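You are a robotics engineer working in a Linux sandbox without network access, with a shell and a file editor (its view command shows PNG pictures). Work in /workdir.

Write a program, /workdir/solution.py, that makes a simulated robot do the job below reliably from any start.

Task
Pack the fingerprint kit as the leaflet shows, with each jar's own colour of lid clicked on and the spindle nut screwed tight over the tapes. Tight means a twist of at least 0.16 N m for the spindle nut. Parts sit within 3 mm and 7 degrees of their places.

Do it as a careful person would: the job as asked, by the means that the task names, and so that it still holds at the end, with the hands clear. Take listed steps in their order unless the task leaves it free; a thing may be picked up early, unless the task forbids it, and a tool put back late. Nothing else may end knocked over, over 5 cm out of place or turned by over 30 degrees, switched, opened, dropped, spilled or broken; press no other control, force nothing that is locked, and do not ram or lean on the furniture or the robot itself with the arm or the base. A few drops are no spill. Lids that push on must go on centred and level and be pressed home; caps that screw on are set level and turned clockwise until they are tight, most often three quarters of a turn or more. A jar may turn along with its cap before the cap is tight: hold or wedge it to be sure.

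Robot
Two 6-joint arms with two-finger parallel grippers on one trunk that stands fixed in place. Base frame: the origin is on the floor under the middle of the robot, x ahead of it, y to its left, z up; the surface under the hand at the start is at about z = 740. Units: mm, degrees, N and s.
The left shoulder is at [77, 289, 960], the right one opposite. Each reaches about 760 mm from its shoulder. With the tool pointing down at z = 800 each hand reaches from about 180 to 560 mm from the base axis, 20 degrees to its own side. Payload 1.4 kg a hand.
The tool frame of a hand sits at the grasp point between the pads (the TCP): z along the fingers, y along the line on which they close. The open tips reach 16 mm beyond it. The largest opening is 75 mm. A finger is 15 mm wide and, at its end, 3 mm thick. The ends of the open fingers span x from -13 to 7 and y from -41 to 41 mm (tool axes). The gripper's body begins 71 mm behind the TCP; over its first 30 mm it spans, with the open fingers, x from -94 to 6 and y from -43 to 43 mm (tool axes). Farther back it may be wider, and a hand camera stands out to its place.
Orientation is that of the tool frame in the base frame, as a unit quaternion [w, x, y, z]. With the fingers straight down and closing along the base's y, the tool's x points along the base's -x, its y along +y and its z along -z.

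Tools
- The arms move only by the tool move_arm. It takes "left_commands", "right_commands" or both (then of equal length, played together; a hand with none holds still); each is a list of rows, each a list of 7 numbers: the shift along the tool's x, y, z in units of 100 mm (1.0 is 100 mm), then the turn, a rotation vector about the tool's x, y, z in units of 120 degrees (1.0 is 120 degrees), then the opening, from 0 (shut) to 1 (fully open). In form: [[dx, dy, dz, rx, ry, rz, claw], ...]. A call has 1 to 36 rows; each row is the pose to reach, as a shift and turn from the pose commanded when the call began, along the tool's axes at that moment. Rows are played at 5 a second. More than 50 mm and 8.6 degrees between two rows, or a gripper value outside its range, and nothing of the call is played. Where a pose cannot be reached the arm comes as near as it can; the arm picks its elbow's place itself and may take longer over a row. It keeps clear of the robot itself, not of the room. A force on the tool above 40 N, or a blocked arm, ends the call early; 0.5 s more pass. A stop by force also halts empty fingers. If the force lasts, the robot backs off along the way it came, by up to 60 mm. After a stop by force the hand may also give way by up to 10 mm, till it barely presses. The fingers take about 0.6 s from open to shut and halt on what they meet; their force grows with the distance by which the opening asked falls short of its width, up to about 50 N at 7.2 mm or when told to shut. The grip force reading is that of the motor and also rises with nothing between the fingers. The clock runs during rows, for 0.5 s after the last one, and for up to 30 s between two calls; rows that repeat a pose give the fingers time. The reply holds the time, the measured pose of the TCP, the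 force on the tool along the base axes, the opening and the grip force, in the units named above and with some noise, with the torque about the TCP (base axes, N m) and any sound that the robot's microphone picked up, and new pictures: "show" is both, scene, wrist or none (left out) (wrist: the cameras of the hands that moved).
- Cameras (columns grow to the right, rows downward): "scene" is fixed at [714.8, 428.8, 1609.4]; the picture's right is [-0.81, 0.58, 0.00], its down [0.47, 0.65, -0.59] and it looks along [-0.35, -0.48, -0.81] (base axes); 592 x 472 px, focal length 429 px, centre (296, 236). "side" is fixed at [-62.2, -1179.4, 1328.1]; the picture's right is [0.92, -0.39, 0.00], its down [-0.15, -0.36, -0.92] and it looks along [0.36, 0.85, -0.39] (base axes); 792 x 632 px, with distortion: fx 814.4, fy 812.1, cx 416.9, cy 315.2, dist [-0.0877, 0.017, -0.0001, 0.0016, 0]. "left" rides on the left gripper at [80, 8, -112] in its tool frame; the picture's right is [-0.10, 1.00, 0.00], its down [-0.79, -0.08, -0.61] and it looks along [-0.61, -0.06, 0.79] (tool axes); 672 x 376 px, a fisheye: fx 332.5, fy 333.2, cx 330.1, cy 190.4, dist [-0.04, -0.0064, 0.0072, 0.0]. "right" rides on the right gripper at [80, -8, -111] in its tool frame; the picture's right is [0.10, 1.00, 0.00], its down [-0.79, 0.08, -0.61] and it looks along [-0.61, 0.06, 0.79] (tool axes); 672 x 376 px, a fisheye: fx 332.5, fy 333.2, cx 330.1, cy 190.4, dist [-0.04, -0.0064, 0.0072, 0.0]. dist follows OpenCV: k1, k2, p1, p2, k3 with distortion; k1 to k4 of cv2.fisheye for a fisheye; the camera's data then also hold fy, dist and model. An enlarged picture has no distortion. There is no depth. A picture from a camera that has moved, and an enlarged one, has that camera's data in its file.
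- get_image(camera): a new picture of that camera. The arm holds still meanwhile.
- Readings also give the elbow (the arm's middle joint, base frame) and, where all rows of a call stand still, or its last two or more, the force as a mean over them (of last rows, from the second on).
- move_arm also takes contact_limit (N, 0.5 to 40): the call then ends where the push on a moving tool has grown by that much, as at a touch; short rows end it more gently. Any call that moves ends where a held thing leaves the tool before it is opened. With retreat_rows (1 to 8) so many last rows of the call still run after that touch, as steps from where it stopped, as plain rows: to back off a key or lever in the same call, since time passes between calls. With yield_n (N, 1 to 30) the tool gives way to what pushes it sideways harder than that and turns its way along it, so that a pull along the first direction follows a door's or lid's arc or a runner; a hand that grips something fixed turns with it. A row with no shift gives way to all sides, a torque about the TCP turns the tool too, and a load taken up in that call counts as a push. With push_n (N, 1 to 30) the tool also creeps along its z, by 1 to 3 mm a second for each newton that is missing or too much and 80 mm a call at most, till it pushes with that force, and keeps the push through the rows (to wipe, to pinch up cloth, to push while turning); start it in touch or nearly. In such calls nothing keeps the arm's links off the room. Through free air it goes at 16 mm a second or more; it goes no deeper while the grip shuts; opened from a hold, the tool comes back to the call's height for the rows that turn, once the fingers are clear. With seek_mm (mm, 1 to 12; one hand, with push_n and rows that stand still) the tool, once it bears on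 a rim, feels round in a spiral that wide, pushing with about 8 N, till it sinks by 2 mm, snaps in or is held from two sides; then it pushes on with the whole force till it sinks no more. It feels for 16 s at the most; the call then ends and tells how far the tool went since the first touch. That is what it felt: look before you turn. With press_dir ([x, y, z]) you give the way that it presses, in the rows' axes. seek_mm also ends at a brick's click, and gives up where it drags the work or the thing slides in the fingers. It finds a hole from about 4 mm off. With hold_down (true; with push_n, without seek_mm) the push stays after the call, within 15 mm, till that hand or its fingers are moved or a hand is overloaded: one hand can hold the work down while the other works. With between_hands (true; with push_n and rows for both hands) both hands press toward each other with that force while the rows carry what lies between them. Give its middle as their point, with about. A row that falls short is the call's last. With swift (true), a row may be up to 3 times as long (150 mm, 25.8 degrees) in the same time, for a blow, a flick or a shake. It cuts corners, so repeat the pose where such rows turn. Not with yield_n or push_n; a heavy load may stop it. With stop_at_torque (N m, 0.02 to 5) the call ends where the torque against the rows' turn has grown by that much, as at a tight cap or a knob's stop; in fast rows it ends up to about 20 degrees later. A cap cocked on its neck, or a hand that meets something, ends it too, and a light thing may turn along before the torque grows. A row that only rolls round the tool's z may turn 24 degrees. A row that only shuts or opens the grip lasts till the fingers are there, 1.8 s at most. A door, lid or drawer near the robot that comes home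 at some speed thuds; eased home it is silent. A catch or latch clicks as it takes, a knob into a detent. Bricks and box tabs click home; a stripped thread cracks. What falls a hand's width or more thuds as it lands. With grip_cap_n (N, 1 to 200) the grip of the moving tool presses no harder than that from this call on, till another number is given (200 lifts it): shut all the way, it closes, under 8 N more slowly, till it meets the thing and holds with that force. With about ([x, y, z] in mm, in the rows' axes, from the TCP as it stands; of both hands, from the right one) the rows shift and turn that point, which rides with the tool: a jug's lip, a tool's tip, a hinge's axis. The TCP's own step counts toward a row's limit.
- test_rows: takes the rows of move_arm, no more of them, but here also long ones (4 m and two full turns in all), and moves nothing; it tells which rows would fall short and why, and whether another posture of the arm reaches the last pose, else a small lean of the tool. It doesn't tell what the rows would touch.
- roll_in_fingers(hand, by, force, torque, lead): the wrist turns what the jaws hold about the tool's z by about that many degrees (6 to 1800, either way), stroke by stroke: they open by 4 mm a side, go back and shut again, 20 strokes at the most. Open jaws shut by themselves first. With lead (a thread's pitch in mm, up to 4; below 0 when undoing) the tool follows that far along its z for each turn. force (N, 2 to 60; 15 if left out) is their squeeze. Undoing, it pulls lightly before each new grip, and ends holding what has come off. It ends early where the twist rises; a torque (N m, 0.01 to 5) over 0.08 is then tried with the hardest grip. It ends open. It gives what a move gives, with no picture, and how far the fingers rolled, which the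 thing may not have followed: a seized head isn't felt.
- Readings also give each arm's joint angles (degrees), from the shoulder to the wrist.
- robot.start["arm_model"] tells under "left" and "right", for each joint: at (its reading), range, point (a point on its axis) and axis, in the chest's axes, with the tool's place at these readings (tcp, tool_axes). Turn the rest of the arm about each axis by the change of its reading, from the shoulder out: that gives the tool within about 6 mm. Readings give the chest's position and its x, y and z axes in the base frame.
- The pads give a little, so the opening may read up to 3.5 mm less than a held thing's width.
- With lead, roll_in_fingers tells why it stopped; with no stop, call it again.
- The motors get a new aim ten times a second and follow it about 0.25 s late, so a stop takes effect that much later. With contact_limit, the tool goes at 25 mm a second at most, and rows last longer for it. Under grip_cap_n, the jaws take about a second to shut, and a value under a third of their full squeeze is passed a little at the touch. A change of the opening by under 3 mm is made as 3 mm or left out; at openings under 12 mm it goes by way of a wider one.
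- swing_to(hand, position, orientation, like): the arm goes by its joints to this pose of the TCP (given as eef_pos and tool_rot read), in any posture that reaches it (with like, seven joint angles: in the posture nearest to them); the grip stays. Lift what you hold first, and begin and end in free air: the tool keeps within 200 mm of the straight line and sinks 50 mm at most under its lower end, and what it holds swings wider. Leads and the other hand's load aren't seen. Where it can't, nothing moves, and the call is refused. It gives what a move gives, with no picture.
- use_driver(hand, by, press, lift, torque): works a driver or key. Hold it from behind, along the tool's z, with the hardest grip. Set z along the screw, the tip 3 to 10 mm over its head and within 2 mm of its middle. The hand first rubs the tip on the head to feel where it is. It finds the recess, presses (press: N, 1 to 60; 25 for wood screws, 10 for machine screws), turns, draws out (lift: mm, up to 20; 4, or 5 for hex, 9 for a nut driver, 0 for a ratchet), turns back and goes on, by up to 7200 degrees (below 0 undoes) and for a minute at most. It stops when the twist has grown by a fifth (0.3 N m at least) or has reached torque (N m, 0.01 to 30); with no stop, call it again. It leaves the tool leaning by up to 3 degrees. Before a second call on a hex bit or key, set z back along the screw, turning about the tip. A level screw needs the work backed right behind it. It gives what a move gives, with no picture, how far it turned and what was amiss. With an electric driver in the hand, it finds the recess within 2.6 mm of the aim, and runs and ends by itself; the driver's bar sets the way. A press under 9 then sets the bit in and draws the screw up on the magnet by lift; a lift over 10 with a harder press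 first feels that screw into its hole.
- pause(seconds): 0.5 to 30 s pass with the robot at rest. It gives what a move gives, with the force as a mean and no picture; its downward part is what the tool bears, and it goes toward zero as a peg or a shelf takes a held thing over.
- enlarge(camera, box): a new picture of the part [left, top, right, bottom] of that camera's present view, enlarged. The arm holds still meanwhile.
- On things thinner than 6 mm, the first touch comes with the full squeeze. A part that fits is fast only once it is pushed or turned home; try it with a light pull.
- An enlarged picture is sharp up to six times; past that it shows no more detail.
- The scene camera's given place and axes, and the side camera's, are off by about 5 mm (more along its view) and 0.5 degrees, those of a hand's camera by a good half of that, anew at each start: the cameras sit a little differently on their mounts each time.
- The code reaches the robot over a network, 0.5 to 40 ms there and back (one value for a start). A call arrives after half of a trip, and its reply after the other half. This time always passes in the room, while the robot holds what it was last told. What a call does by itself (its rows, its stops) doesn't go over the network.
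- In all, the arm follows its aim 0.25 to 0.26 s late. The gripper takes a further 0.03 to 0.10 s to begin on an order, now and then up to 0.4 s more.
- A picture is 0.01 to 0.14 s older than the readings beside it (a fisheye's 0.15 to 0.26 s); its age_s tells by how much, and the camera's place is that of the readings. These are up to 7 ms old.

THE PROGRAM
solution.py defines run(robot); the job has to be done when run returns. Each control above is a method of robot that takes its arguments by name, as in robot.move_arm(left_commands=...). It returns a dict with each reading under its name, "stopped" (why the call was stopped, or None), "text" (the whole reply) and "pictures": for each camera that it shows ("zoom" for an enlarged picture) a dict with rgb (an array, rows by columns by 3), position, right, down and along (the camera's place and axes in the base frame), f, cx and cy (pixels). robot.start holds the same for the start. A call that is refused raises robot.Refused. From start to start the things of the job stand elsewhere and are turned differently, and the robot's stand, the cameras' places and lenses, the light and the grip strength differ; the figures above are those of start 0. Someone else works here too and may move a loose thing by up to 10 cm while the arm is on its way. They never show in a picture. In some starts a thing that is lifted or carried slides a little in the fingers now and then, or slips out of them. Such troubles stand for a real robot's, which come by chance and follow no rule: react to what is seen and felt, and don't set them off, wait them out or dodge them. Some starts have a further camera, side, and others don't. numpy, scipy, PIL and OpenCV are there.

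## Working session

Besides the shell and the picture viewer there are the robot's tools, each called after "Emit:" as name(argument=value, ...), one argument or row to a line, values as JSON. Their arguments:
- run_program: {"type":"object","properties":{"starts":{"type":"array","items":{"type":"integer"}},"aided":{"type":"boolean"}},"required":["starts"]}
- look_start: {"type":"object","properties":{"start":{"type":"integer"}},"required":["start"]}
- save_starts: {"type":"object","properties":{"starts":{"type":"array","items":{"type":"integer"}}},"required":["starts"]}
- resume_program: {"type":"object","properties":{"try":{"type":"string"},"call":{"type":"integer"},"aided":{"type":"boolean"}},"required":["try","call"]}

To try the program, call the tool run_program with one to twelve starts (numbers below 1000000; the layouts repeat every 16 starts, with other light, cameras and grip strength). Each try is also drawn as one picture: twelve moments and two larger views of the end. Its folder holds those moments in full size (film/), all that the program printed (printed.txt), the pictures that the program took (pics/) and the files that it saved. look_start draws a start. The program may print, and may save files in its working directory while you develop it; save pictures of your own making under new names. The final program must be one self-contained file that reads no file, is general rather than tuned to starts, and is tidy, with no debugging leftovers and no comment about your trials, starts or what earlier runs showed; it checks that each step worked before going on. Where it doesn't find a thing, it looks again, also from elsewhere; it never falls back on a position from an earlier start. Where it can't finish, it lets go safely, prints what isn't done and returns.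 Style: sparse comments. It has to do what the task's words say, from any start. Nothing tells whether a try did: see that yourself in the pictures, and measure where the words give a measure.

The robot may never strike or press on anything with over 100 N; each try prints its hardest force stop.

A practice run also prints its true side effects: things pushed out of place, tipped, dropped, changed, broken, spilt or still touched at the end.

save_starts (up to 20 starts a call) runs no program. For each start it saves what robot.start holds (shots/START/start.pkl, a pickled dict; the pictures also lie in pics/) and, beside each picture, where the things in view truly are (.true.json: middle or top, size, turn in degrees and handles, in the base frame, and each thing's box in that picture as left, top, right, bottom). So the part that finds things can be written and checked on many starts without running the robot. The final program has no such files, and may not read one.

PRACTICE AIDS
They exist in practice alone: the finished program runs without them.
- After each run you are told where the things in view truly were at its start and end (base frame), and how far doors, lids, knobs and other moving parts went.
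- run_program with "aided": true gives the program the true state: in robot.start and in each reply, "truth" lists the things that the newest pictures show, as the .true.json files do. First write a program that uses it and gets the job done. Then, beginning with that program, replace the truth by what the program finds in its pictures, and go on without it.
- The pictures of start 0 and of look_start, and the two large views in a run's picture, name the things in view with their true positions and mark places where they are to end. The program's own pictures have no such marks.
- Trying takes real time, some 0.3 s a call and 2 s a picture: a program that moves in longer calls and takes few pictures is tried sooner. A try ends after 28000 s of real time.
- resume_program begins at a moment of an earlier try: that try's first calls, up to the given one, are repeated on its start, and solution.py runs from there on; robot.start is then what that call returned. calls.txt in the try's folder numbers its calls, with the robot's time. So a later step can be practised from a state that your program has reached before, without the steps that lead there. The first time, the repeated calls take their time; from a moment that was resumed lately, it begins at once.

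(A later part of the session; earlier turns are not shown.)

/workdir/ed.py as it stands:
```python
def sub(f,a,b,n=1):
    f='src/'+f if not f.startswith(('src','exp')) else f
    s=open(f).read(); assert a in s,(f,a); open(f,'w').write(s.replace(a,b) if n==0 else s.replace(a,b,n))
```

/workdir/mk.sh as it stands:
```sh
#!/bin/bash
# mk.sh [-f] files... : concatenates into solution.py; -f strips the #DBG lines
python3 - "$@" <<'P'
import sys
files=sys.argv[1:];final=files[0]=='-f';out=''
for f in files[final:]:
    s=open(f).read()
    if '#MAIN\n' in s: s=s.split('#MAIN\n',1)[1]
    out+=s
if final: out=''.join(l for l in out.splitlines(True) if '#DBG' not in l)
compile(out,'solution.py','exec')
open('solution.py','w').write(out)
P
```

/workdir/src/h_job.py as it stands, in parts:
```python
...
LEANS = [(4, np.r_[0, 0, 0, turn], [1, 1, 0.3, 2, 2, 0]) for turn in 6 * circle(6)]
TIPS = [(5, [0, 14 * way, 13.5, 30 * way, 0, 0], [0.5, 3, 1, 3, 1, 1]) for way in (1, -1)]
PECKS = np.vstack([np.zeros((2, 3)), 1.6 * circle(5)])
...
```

```bash
cd /workdir && python3 - <<'E'
from ed import sub
sub('h_job.py', "TIPS = [(5, [0, 14 * way, 13.5, 30 * way, 0, 0], [0.5, 3, 1, 3, 1, 1]) for way in (1, -1)]", """TIPS = [(5, [0, 13 * way, height, angle * way, 0, 0], [0.5, 3, 1, 3, 1, 1])
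        for height, angle in ((13.5, 30), (17.5, 42)) for way in (1, -1)]""")
E
awk '/^===== black cards 440/{on=1} on' runs/074_start144/log.txt | grep -v "REPLY {.truth\|joints allow\|^      \|REPLY {'stops so\|^direct\|DOUBT caddy" | awk '/shot/{s=s" "$2; next} {if(s!="") {n=split(s,a," "); print "     shots", a[1], "..", a[n]}; s=""; print}'| cut -c1-170 | head -110
```

```text
===== black cards 440.95
plan black cards 4.79 right Grip(width=56, tips=44, heading=0) pitch 10.00 heading 5.55 site None q [27.39 51.82 66.72 46.94 89.88 20.91]
  travel right [489.17 -69.02 863.71] via 0.00 0.00 863.71 440.00 1.69 [1. 1. 1.]
    DOUBT black cards right share [0.09] [0.61] merit -15.61 -0.06 [ 6.76 -2.82  0.23  0.05  0.05  1.82]
    DOUBT black cards right+scene+side share [0.11 0.14 0.37] [0.47 0.65 0.25] merit -37.27 -8.51 [22.54 -2.81  0.64 -0.06  0.16  1.12]
     shots 763 .. 765
  colour 0.11 share [0.47, 0.65, 0.25] [85, 42, 48]
    lower [-0.75  0.62  0.26] dq [ -1.72   8.48 -11.75   2.93   0.    -2.67] err [-0.11  0.01  0.01 -0.13 -0.04 -0.08]
    DOUBT black cards right+scene+side share [0.39 0.85 0.18] [0.27 0.63 1.  ] merit -9.73 0.40 [15.94  4.38 -0.07  0.67 -0.22  1.5 ]
     shots 766 .. 768
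    lower [ 0.14 -0.08  0.35] dq [ -0.32   9.57 -11.71   1.66   0.     0.  ] err [-0.05 -0.01  0.14 -0.04 -0.12  0.4 ]
  off [-0.19 -0.1  -0.33 -0.12 -0.01 -0.29]
  gripped 55.20
     shots 769 .. 769
  in hand [-0.55 -0.9  -0.08 -1.03 -0.13  0.86] 55.20
  bring 4.49 [28.57 52.44 65.1  48.29 91.97 22.62]
  travel right [488.47 -65.59 860.86] via 0.00 20.00 1001.88 800.00 0.99 [0.45 0.8  0.66]
    DOUBT black cards right share [0.33] [0.5] merit -6.72 -3.17 [-0.57  0.35  1.9  -0.15 -0.47 -2.5 ]
    DOUBT black cards right+scene+side share [0.33 0.25 0.18] [0.5  0.31 0.08] merit -35.57 -32.76 [-0.58  0.35  1.92 -0.16 -0.49 -2.5 ]
     shots 770 .. 772
  align [19.61 -1.81 64.45] 4.73 +- [0.41 0.17 0.66 0.26 0.48 0.28] force [ 4.2 -1.  16.8] cams 3
    lower [32.69  9.14  4.45] dq [ 0.61  2.64  1.88 -0.34 -2.3  -2.28] err [ 0.39  0.42  0.15  5.99 -1.97  0.1 ]
     shots 773 .. 775
  NOT SEEN in hand
  align [36.69  4.73 39.13] 7.10 +- [0.52 0.2  0.69 0.26 0.57 0.29] force [-1.3 -4.8  5.9] cams 3
    lower [33.99 10.83  1.64] dq [ 0.45  0.65  1.67  4.81 -2.2   0.  ] err [ 0.34  0.34 -0.38  7.54 -1.92  0.05]
    lower [-2.48  0.77  2.19] dq [-0.31  0.55  1.54 -1.94  0.9   0.  ] err [ 0.02  0.22  0.09 -0.56  0.44 -0.04]
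    lower [-2.41 -1.71  2.42] dq [ 0.56  0.56  0.96 -2.    0.    0.  ] err [-0.02  0.13  0.34 -1.01 -0.19 -0.04]
    lower [-1.9  -0.73  1.97] dq [ 0.26  0.41  1.72 -2.13  0.    0.  ] err [-0.04 -0.07  0.6  -0.99 -0.03  0.08]
    lower [-3.85 -1.14  0.52] dq [-0.01  0.3   1.39 -2.11  0.    0.  ] err [-0.02  0.17 -0.06 -0.71  0.3   0.2 ]
FAILURE black cards the hand does not get to its place 
  bring 6.98 [28.59 53.47 63.91 48.82 91.06 20.05]
  travel right [489.6  -66.04 858.96] via 0.00 0.00 883.96 800.00 1.14 [0.8  0.76 0.7 ]
    DOUBT black cards right+scene+side share [0.11 0.44 0.09] [0.28 0.79 0.1 ] merit -31.09 -15.41 [ 0.17  0.23 -8.96  0.03 -0.36 -0.01]
     shots 776 .. 778
  NOT SEEN in hand
  align [ 0.46  1.08 34.68] 0.03 +- [0.11 0.33 0.28 0.32 0.38 0.16] force [ 1.8  1.  -2.8] cams 3
    lower [ 0.76  1.57 -0.13] dq [-0.4  -0.22  0.34 -0.07  0.    0.  ] err [-0.1  -0.11  0.17  0.15  0.04  0.03]
    DOUBT black cards right share [0.18] [0.43] merit -10.52 -5.67 [ 13.76  -0.23   2.46  -0.14 -15.2    0.08]
    DOUBT black cards right+scene+side share [0.18 0.84 0.11] [0.28 0.96 0.09] merit -20.16 -3.89 [-6.87 -0.36 -0.06 -0.36  5.99  0.24]
     shots 779 .. 781
  NOT SEEN in hand
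  align [-1.61  1.83 33.73] 2.83 +- [0.07 0.47 0.34 0.44 0.17 0.15] force [ 7.8  4.1 -0.1] cams 3
    lower [-0.14  0.01 -1.31] dq [ 0.66 -3.56  8.46 -7.39  1.56  0.93] err [-0.03 -0.32  0.21 -0.08 -0.09 -0.06]
  crept 7 23.69 [ 0.68  0.41 14.98] force 2.10
  crept 9 14.98 [ 0.59  0.82 14.22] force 4.90
  crept 8 14.22 [ 0.62  0.83 14.06] force 7.20
  crept 8 14.06 [ 0.71  0.77 13.34] force 8.80
  RIM
     shots 782 .. 784
  NOT SEEN in hand
  align [-0.66 -0.95 44.57] 0.14 +- [0.35 0.48 0.43 0.44 0.35 0.17] force [ 0.3 -0.3 -3.1] cams 3
    lower [ 0.02  0.46 -1.77] dq [ 0.39  0.54  1.54 -2.23  0.    0.  ] err [-0.06 -0.23 -0.03  0.18 -0.06 -0.04]
    DOUBT black cards right+scene+side share [0.22 0.55 0.11] [0.33 0.98 0.09] merit -34.05 -1.71 [-4.23 -0.08  0.95 -0.25  4.69  0.14]
     shots 785 .. 787
  NOT SEEN in hand
  align [-1.21  0.45 35.22] 2.89 +- [0.05 0.59 0.4  0.53 0.16 0.14] force [1.5 1.  0.9] cams 3
    lower [ 0.65  0.25 -1.1 ] dq [ 0.54 -3.12  7.8  -7.34  1.6   1.23] err [-0.1  -0.4   0.43 -0.17 -0.22  0.2 ]
  crept 7 23.90 [ 1.27  0.57 15.71] force 5.10
  crept 9 15.71 [ 1.45  0.87 15.55] force 6.50
  crept 9 15.55 [ 1.61  0.99 15.47] force 5.80
  crept 9 15.47 [ 1.67  0.99 14.06] force 8.60
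  RIM
    DOUBT black cards right+scene+side share [0.21 0.32 0.1 ] [0.09 0.75 0.12] merit -41.88 -27.50 [ -0.53   0.88 -12.45   0.39   1.15   0.04]
     shots 788 .. 790
  NOT SEEN in hand
  align [ 1.78 -0.47 35.93] 0.40 +- [0.12 0.64 0.46 0.57 0.32 0.15] force [-2.5 -1.3 -3.1] cams 3
    lower [-0.87  0.32 -0.46] dq [ 0.4   1.23 -1.72  1.08  0.    0.86] err [-0.09 -0.37  0.56 -0.56 -0.07 -0.2 ]
    DOUBT black cards right+scene+side share [0.08 0.58 0.12] [0.05 0.91 0.08] merit -30.97 -14.90 [-4.42 -0.08  0.14  0.17  5.03  0.04]
     shots 791 .. 793
  NOT SEEN in hand
  align [-0.69  1.57 34.2 ] 2.83 +- [0.06 0.73 0.5  0.64 0.14 0.14] force [-5.3 -3.4 -0.2] cams 3
    lower [-0.07  0.17 -0.04] dq [ 0.43 -2.65  6.8  -6.99  1.36  0.83] err [ 0.02 -0.02  0.02 -0.06  0.07  0.02]
  crept 7 24.96 [ 5.05  3.58 15.58] force 2.20
  RIM
     shots 794 .. 796
  NOT SEEN in hand
  align [ 0.95 -0.11 47.15] 0.29 +- [0.34 0.73 0.56 0.64 0.33 0.16] force [-2.5 -1.8 -2.7] cams 3
    lower [-0.27 -0.3  -1.2 ] dq [ 0.76  0.99  1.37 -2.1   0.    0.  ] err [-0.01 -0.17  0.04 -0.05 -0.1  -0.04]
    DOUBT black cards right+scene+side share [0.09 0.7  0.08] [0.26 0.73 0.1 ] merit -31.35 -15.47 [  1.99   1.59 -24.19   1.75  -0.05  -0.2 ]
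     shots 797 .. 799
  NOT SEEN in hand
  align [-1.16  3.37 14.55] 2.62 +- [0.1  0.78 1.4  0.67 0.12 0.18] force [-7.3 -5.  -0.9] cams 3
    lower [ 0.02  0.24 -0.52] dq [ 0.64 -3.84  4.2  -2.83  1.29  0.  ] err [ 0.12 -0.12  0.08 -0.01  0.27 -0.02]
  crept 7 24.48 [ 0.52  3.41 12.83] force 1.40
  crept 6 12.83 [ 0.58  4.05 -0.65] force 1.70
  RIM
    DOUBT black cards right+scene+side share [0.09 0.28 0.07] [0.65 0.25 0.11] merit -48.77 -40.10 [-35.42   0.64   9.88   2.09  42.68   0.35]
     shots 800 .. 802
  align [-37.23   0.11  54.9 ] 43.01 +- [1.02 0.15 0.13 0.13 0.69 0.37] force [ 0.1  1.4 -3.7] cams 3
FAILURE black cards it has swivelled too far in the fingers 
FAILURE black cards the way there is blocked 
FAILURE black cards the way there is blocked 
FAILURE black cards the way there is blocked 
FAILURE black cards the way there is blocked 
FAILURE black cards the way there is blocked 
FAILURE black cards the way there is blocked 
FAILURE black cards the way there is blocked 
FAILURE black cards the way there is blocked 
FAILURE black cards the way there is blocked 
FAILURE black cards the way there is blocked 
FAILURE black cards the way there is blocked 
FAILURE black cards the way there is blocked 
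FAILURE black cards the way there is blocked 
FAILURE black cards the way there is blocked 
  travel right [ 210.59 -395.17 1037.92] via 0.00 0.00 894.55 800.00 2.20 [1. 1. 1.]
     shots 803 .. 824
gone ['black cards']
found black cards 0.49 [492.5  -66.44] 8.00 next [0.   0.33]
found spindle nut 0.83 [ 300.5  -182.83] 0.00 next [0. 0.]
```

```bash
cd /workdir && ./mk.sh -f src/[a-h]*.py && python3 lint.py; wc -l solution.py; awk 'length>135' solution.py; ./mk.sh src/[a-h]*.py && cp -r src old/src_076
```

```text
unused: {'run': [1860], 'WOOD': [553]}
camera 574 {'picture', 'x'}
camera 763 {'picture'}
find_fallen 1244 {'score'}
undefined: set()
[]
1871 solution.py
```

Emit:
run_program(
  starts=[213,214,215,216,217,218,219,220,221,222,223,224],
)

```text
start 213: the program ran to its end; ended at 1181 s after 661 calls; force stops 0; side effects: none; picture: runs/076_start213/film.png
truly, at the start (base frame, mm): kit caddy middle [553.0, 1.0, 788.0], turned 90.0 degrees; powder jar middle [371.0, 307.0, 763.0], turned -6.0 degrees; powder jar middle [336.0, 464.0, 763.0], turned 40.0 degrees; powder jar middle [699.0, 342.0, 763.0], turned 39.0 degrees; powder brush middle [507.0, 330.0, 813.0], turned -121.0 degrees; powder brush middle [453.0, 242.0, 813.0], turned -121.0 degrees; magnetic wand middle [480.0, 286.0, 797.0], turned -121.0 degrees; card pack middle [523.0, -340.0, 781.0], turned -83.0 degrees; card pack middle [529.0, -387.0, 781.0], turned -83.0 degrees; ink box middle [517.0, -292.0, 781.0], turned -83.0 degrees; ultraviolet torch middle [598.0, -213.0, 783.0], turned 41.0 degrees; brass loupe middle [388.0, -370.0, 762.0], turned -27.0 degrees; lifting tape roll middle [351.0, -44.0, 752.0], turned -6.0 degrees; lifting tape roll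 middle [417.0, -258.0, 752.0], turned 94.0 degrees; jar lid middle [610.0, 356.0, 747.0], turned -153.0 degrees; jar lid middle [308.0, 236.0, 747.0], turned 135.0 degrees
truly, at the end (base frame, mm): kit caddy middle [553.0, 1.0, 788.0], turned 90.0 degrees; powder jar middle [593.0, -124.0, 775.0], turned -42.0 degrees; powder jar middle [593.0, -59.0, 775.0], turned -41.0 degrees; powder jar middle [593.0, 6.0, 775.0], turned 8.0 degrees; powder brush middle [511.0, -97.0, 819.0], turned -166.0 degrees; powder brush middle [511.0, -138.0, 819.0], turned -151.0 degrees; magnetic wand middle [510.0, -55.0, 803.0], turned -164.0 degrees; card pack middle [592.0, 67.0, 785.0], turned -90.0 degrees; card pack middle [593.0, 105.0, 785.0], turned -90.0 degrees; ink box middle [592.0, 144.0, 785.0], turned 90.0 degrees; ultraviolet torch middle [511.0, -4.0, 795.0], turned 59.0 degrees; brass loupe middle [510.0, 54.0, 774.0], turned 63.0 degrees; lifting tape roll middle [513.0, 127.0, 810.0], turned 20.0 degrees; lifting tape roll middle [514.0, 127.0, 786.0], turned 124.0 degrees; jar lid middle [593.0, -124.0, 796.0], turned -166.0 degrees; jar lid middle [593.0, -59.0, 796.0], turned 87.0 degrees
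The kit is packed.

start 214: the program ran to its end; ended at 1069 s after 585 calls; force stops 0; side effects: none; picture: runs/076_start214/film.png
truly, at the start (base frame, mm): kit caddy middle [379.0, -19.0, 788.0], turned -86.0 degrees; powder jar middle [192.0, 162.0, 763.0], turned 1.0 degrees; powder jar middle [284.0, 269.0, 763.0], turned 175.0 degrees; powder jar middle [394.0, 439.0, 763.0], turned 25.0 degrees; powder brush middle [376.0, 334.0, 813.0], turned -94.0 degrees; powder brush middle [369.0, 230.0, 813.0], turned -94.0 degrees; magnetic wand middle [372.0, 282.0, 797.0], turned -94.0 degrees; card pack middle [467.0, -299.0, 781.0], turned -120.0 degrees; card pack middle [443.0, -341.0, 781.0], turned -120.0 degrees; ink box middle [492.0, -258.0, 781.0], turned -120.0 degrees; ultraviolet torch middle [306.0, -456.0, 783.0], turned 93.0 degrees; brass loupe middle [524.0, -111.0, 762.0], turned 70.0 degrees; lifting tape roll middle [229.0, -155.0, 752.0], turned -93.0 degrees; lifting tape roll middle [203.0, -259.0, 752.0], turned 31.0 degrees; jar lid middle [204.0, 299.0, 747.0], turned 15.0 degrees; jar lid middle [534.0, 183.0, 747.0], turned -10.0 degrees
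truly, at the end (base frame, mm): kit caddy middle [379.0, -19.0, 788.0], turned -86.0 degrees; powder jar middle [329.0, 103.0, 775.0], turned -24.0 degrees; powder jar middle [336.0, 37.0, 775.0], turned -164.0 degrees; powder jar middle [339.0, -26.0, 775.0], turned -109.0 degrees; powder brush middle [415.0, 82.0, 819.0], turned 172.0 degrees; powder brush middle [411.0, 123.0, 819.0], turned -116.0 degrees; magnetic wand middle [418.0, 40.0, 803.0], turned 166.0 degrees; card pack middle [344.0, -87.0, 785.0], turned -86.0 degrees; card pack middle [347.0, -126.0, 785.0], turned -86.0 degrees; ink box middle [350.0, -164.0, 785.0], turned -86.0 degrees; ultraviolet torch middle [420.0, -11.0, 795.0], turned 91.0 degrees; brass loupe middle [425.0, -69.0, 774.0], turned 140.0 degrees; lifting tape roll middle [429.0, -141.0, 810.0], turned -47.0 degrees; lifting tape roll middle [428.0, -141.0, 786.0], turned -18.0 degrees; jar lid middle [329.0, 103.0, 796.0], turned -17.0 degrees; jar lid middle [336.0, 37.0, 796.0], turned 54.0 degrees
The kit is packed.

start 215: the program ran to its end; ended at 1039 s after 580 calls; force stops 0; side effects: none; picture: runs/076_start215/film.png
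truly, at the start (base frame, mm): kit caddy middle [375.0, -84.0, 788.0], turned 97.0 degrees; powder jar middle [631.0, 214.0, 763.0], turned 151.0 degrees; powder jar middle [571.0, 30.0, 763.0], turned 86.0 degrees; powder jar middle [357.0, 137.0, 763.0], turned 109.0 degrees; powder brush middle [446.0, 255.0, 813.0], turned -87.0 degrees; powder brush middle [452.0, 151.0, 813.0], turned -87.0 degrees; magnetic wand middle [449.0, 203.0, 797.0], turned -87.0 degrees; card pack middle [487.0, -380.0, 781.0], turned -110.0 degrees; card pack middle [471.0, -425.0, 781.0], turned -110.0 degrees; ink box middle [503.0, -334.0, 781.0], turned -110.0 degrees; ultraviolet torch middle [608.0, -523.0, 783.0], turned 38.0 degrees; brass loupe middle [430.0, -515.0, 762.0], turned 173.0 degrees; lifting tape roll middle [353.0, -359.0, 752.0], turned -94.0 degrees; lifting tape roll middle [255.0, -321.0, 752.0], turned 133.0 degrees; jar lid middle [252.0, 152.0, 747.0], turned -136.0 degrees; jar lid middle [312.0, 370.0, 747.0], turned 52.0 degrees
truly, at the end (base frame, mm): kit caddy middle [375.0, -85.0, 788.0], turned 97.0 degrees; powder jar middle [429.0, -204.0, 775.0], turned 121.0 degrees; powder jar middle [422.0, -139.0, 775.0], turned 63.0 degrees; powder jar middle [415.0, -75.0, 775.0], turned -4.0 degrees; powder brush middle [350.0, -228.0, 819.0], turned -143.0 degrees; powder brush middle [345.0, -187.0, 819.0], turned -130.0 degrees; magnetic wand middle [340.0, -146.0, 803.0], turned -143.0 degrees; card pack middle [407.0, -14.0, 785.0], turned -83.0 degrees; card pack middle [402.0, 23.0, 785.0], turned -83.0 degrees; ink box middle [397.0, 60.0, 785.0], turned -83.0 degrees; ultraviolet torch middle [333.0, -95.0, 795.0], turned 99.0 degrees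; brass loupe middle [327.0, -37.0, 774.0], turned -72.0 degrees; lifting tape roll middle [321.0, 34.0, 810.0], turned 3.0 degrees; lifting tape roll middle [321.0, 34.0, 786.0], turned -149.0 degrees; jar lid middle [429.0, -204.0, 796.0], turned -98.0 degrees; jar lid middle [422.0, -139.0, 796.0], turned -30.0 degrees
The kit is packed.

start 216: the program ran to its end; ended at 1761 s after 1011 calls; force stops 0; side effects: none; picture: runs/076_start216/film.png
truly, at the start (base frame, mm): kit caddy middle [321.0, -46.0, 788.0], turned 112.0 degrees; powder jar middle [360.0, 482.0, 763.0], turned -57.0 degrees; powder jar middle [543.0, 358.0, 763.0], turned 111.0 degrees; powder jar middle [222.0, 236.0, 763.0], turned -94.0 degrees; powder brush middle [435.0, 313.0, 813.0], turned -109.0 degrees; powder brush middle [402.0, 215.0, 813.0], turned -109.0 degrees; magnetic wand middle [419.0, 264.0, 797.0], turned -109.0 degrees; card pack middle [501.0, -339.0, 781.0], turned -84.0 degrees; card pack middle [506.0, -386.0, 781.0], turned -84.0 degrees; ink box middle [496.0, -291.0, 781.0], turned -84.0 degrees; ultraviolet torch middle [404.0, -438.0, 783.0], turned -130.0 degrees; brass loupe middle [194.0, -323.0, 762.0], turned -170.0 degrees; lifting tape roll middle [525.0, -62.0, 752.0], turned -171.0 degrees; lifting tape roll middle [291.0, -375.0, 752.0], turned -163.0 degrees; jar lid middle [571.0, 187.0, 747.0], turned -119.0 degrees; jar lid middle [237.0, 309.0, 747.0], turned 154.0 degrees
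truly, at the end (base frame, mm): kit caddy middle [321.0, -45.0, 788.0], turned 111.0 degrees; powder jar middle [405.0, -147.0, 775.0], turned -129.0 degrees; powder jar middle [381.0, -86.0, 775.0], turned 60.0 degrees; powder jar middle [357.0, -27.0, 775.0], turned -167.0 degrees; powder brush middle [318.0, -152.0, 819.0], turned 123.0 degrees; powder brush middle [333.0, -191.0, 819.0], turned 141.0 degrees; magnetic wand middle [303.0, -113.0, 803.0], turned -63.0 degrees; card pack middle [335.0, 31.0, 785.0], turned 111.0 degrees; card pack middle [321.0, 67.0, 785.0], turned 111.0 degrees; ink box middle [307.0, 101.0, 785.0], turned 111.0 degrees; ultraviolet torch middle [284.0, -64.0, 795.0], turned -90.0 degrees; brass loupe middle [263.0, -10.0, 774.0], turned -154.0 degrees; lifting tape roll middle [239.0, 57.0, 786.0], turned -126.0 degrees; lifting tape roll middle [239.0, 56.0, 810.0], turned -105.0 degrees; jar lid middle [405.0, -147.0, 796.0], turned 179.0 degrees; jar lid middle [381.0, -86.0, 796.0], turned -65.0 degrees
black jar: it is not where it was seen
ink box: it did not stay in its place
torch: it did not stay in its place
loupe: it did not stay in its place
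white cards: it did not stay in its place
black cards: it did not stay in its place
The kit is packed.

start 217: the program ran to its end; ended at 1105 s after 619 calls; force stops 0; side effects: none; picture: runs/076_start217/film.png
truly, at the start (base frame, mm): kit caddy middle [356.0, -18.0, 788.0], turned -90.0 degrees; powder jar middle [594.0, 66.0, 763.0], turned 18.0 degrees; powder jar middle [636.0, 437.0, 763.0], turned -166.0 degrees; powder jar middle [473.0, 401.0, 763.0], turned 89.0 degrees; powder brush middle [565.0, 318.0, 813.0], turned -83.0 degrees; powder brush middle [578.0, 215.0, 813.0], turned -83.0 degrees; magnetic wand middle [571.0, 266.0, 797.0], turned -83.0 degrees; card pack middle [555.0, -340.0, 781.0], turned -90.0 degrees; card pack middle [555.0, -388.0, 781.0], turned -90.0 degrees; ink box middle [555.0, -292.0, 781.0], turned -90.0 degrees; ultraviolet torch middle [404.0, -307.0, 783.0], turned 15.0 degrees; brass loupe middle [644.0, -230.0, 762.0], turned -74.0 degrees; lifting tape roll middle [341.0, -446.0, 752.0], turned 156.0 degrees; lifting tape roll middle [545.0, -172.0, 752.0], turned 99.0 degrees; jar lid middle [293.0, 252.0, 747.0], turned 33.0 degrees; jar lid middle [417.0, 212.0, 747.0], turned -21.0 degrees
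truly, at the end (base frame, mm): kit caddy middle [356.0, -18.0, 788.0], turned -90.0 degrees; powder jar middle [316.0, 108.0, 775.0], turned 6.0 degrees; powder jar middle [317.0, 41.0, 775.0], turned 139.0 degrees; powder jar middle [317.0, -24.0, 775.0], turned -12.0 degrees; powder brush middle [399.0, 80.0, 819.0], turned -120.0 degrees; powder brush middle [399.0, 122.0, 819.0], turned -96.0 degrees; magnetic wand middle [398.0, 37.0, 803.0], turned 178.0 degrees; card pack middle [317.0, -84.0, 785.0], turned -90.0 degrees; card pack middle [317.0, -122.0, 785.0], turned -90.0 degrees; ink box middle [316.0, -161.0, 785.0], turned -90.0 degrees; ultraviolet torch middle [398.0, -13.0, 795.0], turned 127.0 degrees; brass loupe middle [397.0, -72.0, 774.0], turned -69.0 degrees; lifting tape roll middle [396.0, -143.0, 810.0], turned -146.0 degrees; lifting tape roll middle [395.0, -144.0, 786.0], turned 105.0 degrees; jar lid middle [316.0, 108.0, 796.0], turned 3.0 degrees; jar lid middle [317.0, 41.0, 796.0], turned -45.0 degrees
wand: it has slipped out of the fingers
The kit is packed.

start 218: the program ran to its end; ended at 1119 s after 612 calls; force stops 0; side effects: none; picture: runs/076_start218/film.png
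truly, at the start (base frame, mm): kit caddy middle [421.0, 106.0, 788.0], turned -173.0 degrees; powder jar middle [296.0, 258.0, 763.0], turned -179.0 degrees; powder jar middle [334.0, 367.0, 763.0], turned -168.0 degrees; powder jar middle [259.0, 370.0, 763.0], turned -109.0 degrees; powder brush middle [462.0, 388.0, 813.0], turned -93.0 degrees; powder brush middle [457.0, 284.0, 813.0], turned -93.0 degrees; magnetic wand middle [460.0, 336.0, 797.0], turned -93.0 degrees; card pack middle [510.0, -179.0, 781.0], turned -92.0 degrees; card pack middle [508.0, -227.0, 781.0], turned -92.0 degrees; ink box middle [512.0, -131.0, 781.0], turned -92.0 degrees; ultraviolet torch middle [434.0, -36.0, 783.0], turned 19.0 degrees; brass loupe middle [383.0, -230.0, 762.0], turned -169.0 degrees; lifting tape roll middle [249.0, -180.0, 752.0], turned 114.0 degrees; lifting tape roll middle [267.0, -335.0, 752.0], turned -148.0 degrees; jar lid middle [301.0, 460.0, 747.0], turned -142.0 degrees; jar lid middle [550.0, 291.0, 747.0], turned -90.0 degrees
truly, at the end (base frame, mm): kit caddy middle [421.0, 106.0, 788.0], turned -173.0 degrees; powder jar middle [539.0, 162.0, 775.0], turned -76.0 degrees; powder jar middle [476.0, 153.0, 775.0], turned 178.0 degrees; powder jar middle [410.0, 145.0, 775.0], turned -141.0 degrees; powder brush middle [524.0, 77.0, 819.0], turned -125.0 degrees; powder brush middle [565.0, 82.0, 819.0], turned -107.0 degrees; magnetic wand middle [482.0, 71.0, 803.0], turned 116.0 degrees; card pack middle [351.0, 136.0, 785.0], turned -173.0 degrees; card pack middle [313.0, 132.0, 785.0], turned -173.0 degrees; ink box middle [275.0, 127.0, 785.0], turned -173.0 degrees; ultraviolet torch middle [431.0, 64.0, 795.0], turned -16.0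 degrees; brass loupe middle [373.0, 57.0, 774.0], turned 125.0 degrees; lifting tape roll middle [302.0, 50.0, 810.0], turned 122.0 degrees; lifting tape roll middle [301.0, 50.0, 786.0], turned -134.0 degrees; jar lid middle [539.0, 162.0, 796.0], turned 160.0 degrees; jar lid middle [476.0, 153.0, 796.0], turned 162.0 degrees
loupe: it is not where it was seen
The kit is packed.

start 219: the program ran to its end; ended at 1091 s after 574 calls; force stops 0; side effects: none; picture: runs/076_start219/film.png
truly, at the start (base frame, mm): kit caddy middle [374.0, 42.0, 788.0], turned 92.0 degrees; powder jar middle [245.0, 130.0, 763.0], turned -97.0 degrees; powder jar middle [541.0, 229.0, 763.0], turned 156.0 degrees; powder jar middle [266.0, 411.0, 763.0], turned 127.0 degrees; powder brush middle [389.0, 413.0, 813.0], turned -109.0 degrees; powder brush middle [355.0, 315.0, 813.0], turned -109.0 degrees; magnetic wand middle [372.0, 364.0, 797.0], turned -109.0 degrees; card pack middle [449.0, -326.0, 781.0], turned -90.0 degrees; card pack middle [449.0, -374.0, 781.0], turned -90.0 degrees; ink box middle [449.0, -278.0, 781.0], turned -90.0 degrees; ultraviolet torch middle [545.0, -303.0, 783.0], turned -146.0 degrees; brass loupe middle [355.0, -410.0, 762.0], turned -128.0 degrees; lifting tape roll middle [300.0, -248.0, 752.0], turned -79.0 degrees; lifting tape roll middle [233.0, -371.0, 752.0], turned -24.0 degrees; jar lid middle [261.0, 335.0, 747.0], turned -148.0 degrees; jar lid middle [349.0, 515.0, 747.0], turned -97.0 degrees
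truly, at the end (base frame, mm): kit caddy middle [374.0, 42.0, 788.0], turned 92.0 degrees; powder jar middle [419.0, -82.0, 775.0], turned -137.0 degrees; powder jar middle [417.0, -17.0, 775.0], turned 123.0 degrees; powder jar middle [413.0, 48.0, 775.0], turned 64.0 degrees; powder brush middle [338.0, -100.0, 819.0], turned -82.0 degrees; powder brush middle [336.0, -58.0, 819.0], turned -76.0 degrees; magnetic wand middle [335.0, -16.0, 803.0], turned -106.0 degrees; card pack middle [412.0, 109.0, 785.0], turned -88.0 degrees; card pack middle [411.0, 148.0, 785.0], turned 92.0 degrees; ink box middle [409.0, 185.0, 785.0], turned -88.0 degrees; ultraviolet torch middle [333.0, 36.0, 795.0], turned 0.0 degrees; brass loupe middle [329.0, 94.0, 774.0], turned -12.0 degrees; lifting tape roll middle [330.0, 166.0, 786.0], turned -53.0 degrees; lifting tape roll middle [329.0, 164.0, 810.0], turned -147.0 degrees; jar lid middle [419.0, -82.0, 796.0], turned -31.0 degrees; jar lid middle [417.0, -17.0, 796.0], turned -167.0 degrees
The kit is packed.

start 220: the program ran to its end; ended at 1099 s after 584 calls; force stops 0; side effects: none; picture: runs/076_start220/film.png
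truly, at the start (base frame, mm): kit caddy middle [500.0, -111.0, 788.0], turned -90.0 degrees; powder jar middle [641.0, 55.0, 763.0], turned 111.0 degrees; powder jar middle [402.0, 277.0, 763.0], turned 12.0 degrees; powder jar middle [498.0, 154.0, 763.0], turned -69.0 degrees; powder brush middle [594.0, 242.0, 813.0], turned -74.0 degrees; powder brush middle [622.0, 142.0, 813.0], turned -74.0 degrees; magnetic wand middle [608.0, 192.0, 797.0], turned -74.0 degrees; card pack middle [500.0, -405.0, 781.0], turned -93.0 degrees; card pack middle [498.0, -453.0, 781.0], turned -93.0 degrees; ink box middle [502.0, -357.0, 781.0], turned -93.0 degrees; ultraviolet torch middle [340.0, -497.0, 783.0], turned -127.0 degrees; brass loupe middle [434.0, -531.0, 762.0], turned 105.0 degrees; lifting tape roll middle [310.0, -379.0, 752.0], turned 115.0 degrees; lifting tape roll middle [336.0, -260.0, 752.0], turned 179.0 degrees; jar lid middle [429.0, 171.0, 747.0], turned -84.0 degrees; jar lid middle [283.0, 254.0, 747.0], turned 90.0 degrees
truly, at the end (base frame, mm): kit caddy middle [500.0, -111.0, 788.0], turned -90.0 degrees; powder jar middle [460.0, 14.0, 775.0], turned 102.0 degrees; powder jar middle [460.0, -51.0, 775.0], turned -156.0 degrees; powder jar middle [460.0, -115.0, 775.0], turned -93.0 degrees; powder brush middle [543.0, -14.0, 819.0], turned -84.0 degrees; powder brush middle [543.0, 29.0, 819.0], turned -90.0 degrees; magnetic wand middle [543.0, -56.0, 803.0], turned -59.0 degrees; card pack middle [459.0, -176.0, 785.0], turned 89.0 degrees; card pack middle [458.0, -214.0, 785.0], turned -91.0 degrees; ink box middle [459.0, -252.0, 785.0], turned 89.0 degrees; ultraviolet torch middle [541.0, -106.0, 795.0], turned 178.0 degrees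; brass loupe middle [542.0, -164.0, 774.0], turned -134.0 degrees; lifting tape roll middle [539.0, -237.0, 786.0], turned 90.0 degrees; lifting tape roll middle [538.0, -237.0, 810.0], turned 172.0 degrees; jar lid middle [460.0, 14.0, 796.0], turned -94.0 degrees; jar lid middle [460.0, -51.0, 796.0], turned 108.0 degrees
lower tape: it is not where it was seen
The kit is packed.

start 221: the program ran to its end; ended at 1323 s after 761 calls; force stops 0; side effects: none; picture: runs/076_start221/film.png
truly, at the start (base frame, mm): kit caddy middle [529.0, 61.0, 788.0], turned -98.0 degrees; powder jar middle [453.0, 286.0, 763.0], turned -136.0 degrees; powder jar middle [367.0, 243.0, 763.0], turned -78.0 degrees; powder jar middle [372.0, 357.0, 763.0], turned 43.0 degrees; powder brush middle [560.0, 398.0, 813.0], turned -91.0 degrees; powder brush middle [558.0, 294.0, 813.0], turned -91.0 degrees; magnetic wand middle [559.0, 346.0, 797.0], turned -91.0 degrees; card pack middle [543.0, -245.0, 781.0], turned -89.0 degrees; card pack middle [544.0, -293.0, 781.0], turned -89.0 degrees; ink box middle [542.0, -197.0, 781.0], turned -89.0 degrees; ultraviolet torch middle [393.0, -382.0, 783.0], turned -175.0 degrees; brass loupe middle [388.0, -206.0, 762.0], turned 69.0 degrees; lifting tape roll middle [367.0, -85.0, 752.0], turned 120.0 degrees; lifting tape roll middle [343.0, -315.0, 752.0], turned 63.0 degrees; jar lid middle [729.0, 478.0, 747.0], turned 79.0 degrees; jar lid middle [477.0, 446.0, 747.0], turned -119.0 degrees
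truly, at the end (base frame, mm): kit caddy middle [528.0, 60.0, 788.0], turned -98.0 degrees; powder jar middle [506.0, 190.0, 775.0], turned 175.0 degrees; powder jar middle [498.0, 125.0, 775.0], turned -177.0 degrees; powder jar middle [489.0, 61.0, 775.0], turned -89.0 degrees; powder brush middle [590.0, 194.0, 819.0], turned -104.0 degrees; powder brush middle [583.0, 152.0, 819.0], turned -110.0 degrees; magnetic wand middle [577.0, 110.0, 803.0], turned -91.0 degrees; card pack middle [480.0, 1.0, 785.0], turned -97.0 degrees; card pack middle [475.0, -37.0, 785.0], turned 82.0 degrees; ink box middle [470.0, -74.0, 785.0], turned 82.0 degrees; ultraviolet torch middle [570.0, 60.0, 795.0], turned -126.0 degrees; brass loupe middle [563.0, 3.0, 774.0], turned 121.0 degrees; lifting tape roll middle [551.0, -68.0, 786.0], turned 105.0 degrees; lifting tape roll middle [550.0, -69.0, 810.0], turned 72.0 degrees; jar lid middle [506.0, 190.0, 796.0], turned 53.0 degrees; jar lid middle [498.0, 125.0, 796.0], turned -162.0 degrees
inner brush: the way there is blocked
inner brush: the way there is blocked
torch: it did not stay in its place
The kit is packed.

start 222: the program ran to its end; ended at 1121 s after 610 calls; force stops 0; side effects: none; picture: runs/076_start222/film.png
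truly, at the start (base frame, mm): kit caddy middle [407.0, -65.0, 788.0], turned -86.0 degrees; powder jar middle [583.0, 180.0, 763.0], turned 176.0 degrees; powder jar middle [268.0, -43.0, 763.0], turned -11.0 degrees; powder jar middle [293.0, 204.0, 763.0], turned 49.0 degrees; powder brush middle [495.0, 262.0, 813.0], turned -90.0 degrees; powder brush middle [495.0, 158.0, 813.0], turned -90.0 degrees; magnetic wand middle [495.0, 210.0, 797.0], turned -90.0 degrees; card pack middle [479.0, -401.0, 781.0], turned -81.0 degrees; card pack middle [487.0, -449.0, 781.0], turned -81.0 degrees; ink box middle [471.0, -354.0, 781.0], turned -81.0 degrees; ultraviolet torch middle [609.0, -363.0, 783.0], turned 35.0 degrees; brass loupe middle [542.0, -160.0, 762.0], turned -95.0 degrees; lifting tape roll middle [247.0, -282.0, 752.0], turned 86.0 degrees; lifting tape roll middle [302.0, -492.0, 752.0], turned -139.0 degrees; jar lid middle [436.0, 398.0, 747.0], turned 137.0 degrees; jar lid middle [661.0, 254.0, 747.0], turned -168.0 degrees
truly, at the end (base frame, mm): kit caddy middle [407.0, -65.0, 788.0], turned -86.0 degrees; powder jar middle [357.0, 57.0, 775.0], turned 151.0 degrees; powder jar middle [362.0, -8.0, 775.0], turned -17.0 degrees; powder jar middle [367.0, -73.0, 775.0], turned -64.0 degrees; powder brush middle [442.0, 36.0, 819.0], turned -164.0 degrees; powder brush middle [438.0, 79.0, 819.0], turned -104.0 degrees; magnetic wand middle [444.0, -5.0, 803.0], turned -170.0 degrees; card pack middle [372.0, -133.0, 785.0], turned 94.0 degrees; card pack middle [374.0, -172.0, 785.0], turned 94.0 degrees; ink box middle [377.0, -209.0, 785.0], turned 95.0 degrees; ultraviolet torch middle [448.0, -57.0, 795.0], turned 76.0 degrees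; brass loupe middle [453.0, -113.0, 774.0], turned -15.0 degrees; lifting tape roll middle [457.0, -186.0, 786.0], turned 102.0 degrees; lifting tape roll middle [456.0, -187.0, 810.0], turned -57.0 degrees; jar lid middle [357.0, 57.0, 796.0], turned 81.0 degrees; jar lid middle [362.0, -8.0, 796.0], turned -159.0 degrees
white lid: it is not where it was seen
The kit is packed.

start 223: the program ran to its end; ended at 1310 s after 716 calls; force stops 0; side effects: none; picture: runs/076_start223/film.png
truly, at the start (base frame, mm): kit caddy middle [385.0, -62.0, 788.0], turned -90.0 degrees; powder jar middle [355.0, 224.0, 763.0], turned -68.0 degrees; powder jar middle [220.0, 146.0, 763.0], turned 151.0 degrees; powder jar middle [659.0, 82.0, 763.0], turned 175.0 degrees; powder brush middle [437.0, 272.0, 813.0], turned -80.0 degrees; powder brush middle [455.0, 170.0, 813.0], turned -80.0 degrees; magnetic wand middle [446.0, 221.0, 797.0], turned -80.0 degrees; card pack middle [471.0, -424.0, 781.0], turned -64.0 degrees; card pack middle [491.0, -467.0, 781.0], turned -64.0 degrees; ink box middle [450.0, -381.0, 781.0], turned -64.0 degrees; ultraviolet torch middle [277.0, -361.0, 783.0], turned -78.0 degrees; brass loupe middle [323.0, -294.0, 762.0], turned -76.0 degrees; lifting tape roll middle [524.0, -214.0, 752.0], turned 65.0 degrees; lifting tape roll middle [242.0, -241.0, 752.0], turned -74.0 degrees; jar lid middle [554.0, 70.0, 747.0], turned 131.0 degrees; jar lid middle [229.0, 280.0, 747.0], turned -158.0 degrees
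truly, at the end (base frame, mm): kit caddy middle [385.0, -62.0, 788.0], turned -90.0 degrees; powder jar middle [345.0, 64.0, 775.0], turned -37.0 degrees; powder jar middle [346.0, -3.0, 775.0], turned 109.0 degrees; powder jar middle [345.0, -67.0, 775.0], turned 147.0 degrees; powder brush middle [427.0, 78.0, 819.0], turned -43.0 degrees; powder brush middle [427.0, 36.0, 819.0], turned -169.0 degrees; magnetic wand middle [428.0, -6.0, 803.0], turned 155.0 degrees; card pack middle [345.0, -128.0, 785.0], turned 90.0 degrees; card pack middle [346.0, -166.0, 785.0], turned 90.0 degrees; ink box middle [345.0, -204.0, 785.0], turned 90.0 degrees; ultraviolet torch middle [428.0, -57.0, 795.0], turned -84.0 degrees; brass loupe middle [426.0, -115.0, 774.0], turned -82.0 degrees; lifting tape roll middle [425.0, -186.0, 810.0], turned 153.0 degrees; lifting tape roll middle [426.0, -187.0, 786.0], turned -139.0 degrees; jar lid middle [345.0, 64.0, 796.0], turned 6.0 degrees; jar lid middle [346.0, -3.0, 796.0], turned -146.0 degrees
ink box: the fingers did not close on it
The kit is packed.

start 224: the program ran to its end; ended at 1198 s after 668 calls; force stops 0; side effects: none; picture: runs/076_start224/film.png
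truly, at the start (base frame, mm): kit caddy middle [383.0, -36.0, 788.0], turned 5.0 degrees; powder jar middle [244.0, 143.0, 763.0], turned -52.0 degrees; powder jar middle [378.0, 354.0, 763.0], turned -165.0 degrees; powder jar middle [554.0, 276.0, 763.0], turned 99.0 degrees; powder brush middle [454.0, 245.0, 813.0], turned -94.0 degrees; powder brush middle [447.0, 141.0, 813.0], turned -94.0 degrees; magnetic wand middle [451.0, 193.0, 797.0], turned -94.0 degrees; card pack middle [407.0, -379.0, 781.0], turned -120.0 degrees; card pack middle [383.0, -421.0, 781.0], turned -120.0 degrees; ink box middle [431.0, -337.0, 781.0], turned -120.0 degrees; ultraviolet torch middle [553.0, -347.0, 783.0], turned 137.0 degrees; brass loupe middle [547.0, -223.0, 762.0], turned -136.0 degrees; lifting tape roll middle [271.0, -316.0, 752.0], turned 0.0 degrees; lifting tape roll middle [232.0, -424.0, 752.0], turned -110.0 degrees; jar lid middle [370.0, 265.0, 747.0], turned 87.0 degrees; jar lid middle [360.0, 162.0, 747.0], turned -32.0 degrees
truly, at the end (base frame, mm): kit caddy middle [383.0, -36.0, 788.0], turned 5.0 degrees; powder jar middle [262.0, -87.0, 775.0], turned -126.0 degrees; powder jar middle [327.0, -82.0, 775.0], turned -147.0 degrees; powder jar middle [392.0, -75.0, 775.0], turned 64.0 degrees; powder brush middle [282.0, -3.0, 819.0], turned -90.0 degrees; powder brush middle [239.0, -7.0, 819.0], turned -62.0 degrees; magnetic wand middle [323.0, 2.0, 803.0], turned -108.0 degrees; card pack middle [452.0, -70.0, 785.0], turned -175.0 degrees; card pack middle [491.0, -66.0, 785.0], turned -175.0 degrees; ink box middle [527.0, -63.0, 785.0], turned -175.0 degrees; ultraviolet torch middle [374.0, 6.0, 795.0], turned -73.0 degrees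; brass loupe middle [432.0, 11.0, 774.0], turned -143.0 degrees; lifting tape roll middle [504.0, 16.0, 786.0], turned 114.0 degrees; lifting tape roll middle [503.0, 16.0, 810.0], turned 87.0 degrees; jar lid middle [262.0, -87.0, 796.0], turned -22.0 degrees; jar lid middle [327.0, -82.0, 796.0], turned -39.0 degrees
black cards: it does not sit right
The kit is packed.
```

```bash
cd /workdir; awk '/^===== wand/{on=1} on' runs/076_start216/log.txt | grep -v "REPLY {.truth\|joints allow\|REPLY {'stops so\|^direct\|DOUBT caddy\|travel\|lower" | grep -B9 "FAILURE" | grep "caddy\|shot\|colour\|FAILURE\|cards\|ink box\|torch\|loupe" | cut -c1-150; echo; awk '/^===== wand/{on=1} on' runs/076_start221/log.txt | grep -B7 "FAILURE" | cut -c1-150
```

```text
      scene black cards ok share 0.69 n 40 of 58 sur 0.86 [ 0.01  0.    0.04 -0.02  0.01 -0.01]
      scene loupe NO share 0.17 n 5 of 34 sur 3.49 [ 0.2   0.05 -0.69 -0.24 -0.   -0.02]
      side caddy NO share 0.33 n 28 of 84 sur 0.42 [-0.   -0.01 -0.01  0.    0.   -0.  ]
      scene ink box NO share 0.43 n 22 of 51 sur 0.96 [-0.01  0.1  -0.02  0.07  0.01 -0.01]
   shot 203 t 1154.00
   shot 204 t 1154.00
  colour -0.02 share [0.43] [51]
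FAILURE ink box it did not stay in its place 
      scene torch NO share 0.39 n 35 of 90 sur 1.04 [ 0.03  0.   -0.03  0.   -0.    0.02]
      side torch NO share 0.25 n 26 of 104 sur 1.02 [ 0.02 -0.02 -0.06 -0.01  0.   -0.01]
   shot 233 t 1230.30
   shot 234 t 1230.30
  colour 0.30 share [0.39, 0.25] [90, 104]
FAILURE torch it did not stay in its place 
      scene torch ok share 0.93 n 84 of 90 sur 1.26 [ 0.3   0.09 -0.06  0.02 -0.24  0.  ]
      side caddy ok share 0.57 n 86 of 151 sur 0.65 [-0.01 -0.01 -0.02 -0.    0.   -0.  ]
      side torch ok share 0.90 n 94 of 104 sur 1.63 [-0.05 -0.03 -0.07 -0.05  0.11 -0.02]
      scene loupe NO share 0.27 n 8 of 31 sur 0.42 [ 0.02  0.02  0.    0.02 -0.02  0.  ]
   shot 263 t 1307.50
   shot 264 t 1307.50
  colour -0.08 share [0.27] [31]
FAILURE loupe it did not stay in its place 
      scene loupe ok share 0.72 n 23 of 32 sur 2.51 [ 0.19 -0.28  0.31 -0.23  0.03 -0.  ]
      side caddy ok share 0.72 n 112 of 156 sur 0.46 [-0.   -0.   -0.01 -0.    0.    0.  ]
      side torch ok share 0.70 n 73 of 104 sur 1.79 [ 0.13 -0.02 -0.06 -0.   -0.07  0.03]
      scene white cards NO share 0.50 n 33 of 66 sur 0.40 [-0.    0.01 -0.    0.01  0.    0.01]
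   shot 325 t 1511.80
   shot 326 t 1511.80
  colour -0.08 share [0.5] [66]
FAILURE white cards it did not stay in its place 
      scene loupe ok share 0.65 n 22 of 34 sur 0.69 [ 0.   -0.01 -0.   -0.01  0.   -0.01]
      side caddy ok share 0.71 n 80 of 114 sur 0.34 [ 0. -0.  0. -0. -0. -0.]
      scene black cards NO share 0.47 n 27 of 58 sur 0.67 [ 0.    0.   -0.02  0.   -0.    0.  ]
   shot 379 t 1635.90
   shot 380 t 1635.90
  colour 0.07 share [0.47] [58]
FAILURE black cards it did not stay in its place 

      side inner brush NO share 0.29 n 42 of 147 sur 0.67 [-0.04  0.02  0.01  0.01  0.02  0.01]
      side wand ok share 0.97 n 83 of 86 sur 2.32 [-0.04  0.07 -0.02 -0.02 -0.02  0.04]
      scene torch NO share 0.29 n 26 of 90 sur 0.69 [ 0.   -0.   -0.01  0.01  0.01  0.01]
      side torch NO share 0.26 n 28 of 106 sur 0.60 [ 0.01  0.   -0.    0.    0.01  0.01]
   shot 211 t 1192.80
   shot 212 t 1192.80
  colour 0.48 share [0.29, 0.26] [90, 106]
FAILURE torch it did not stay in its place 
```

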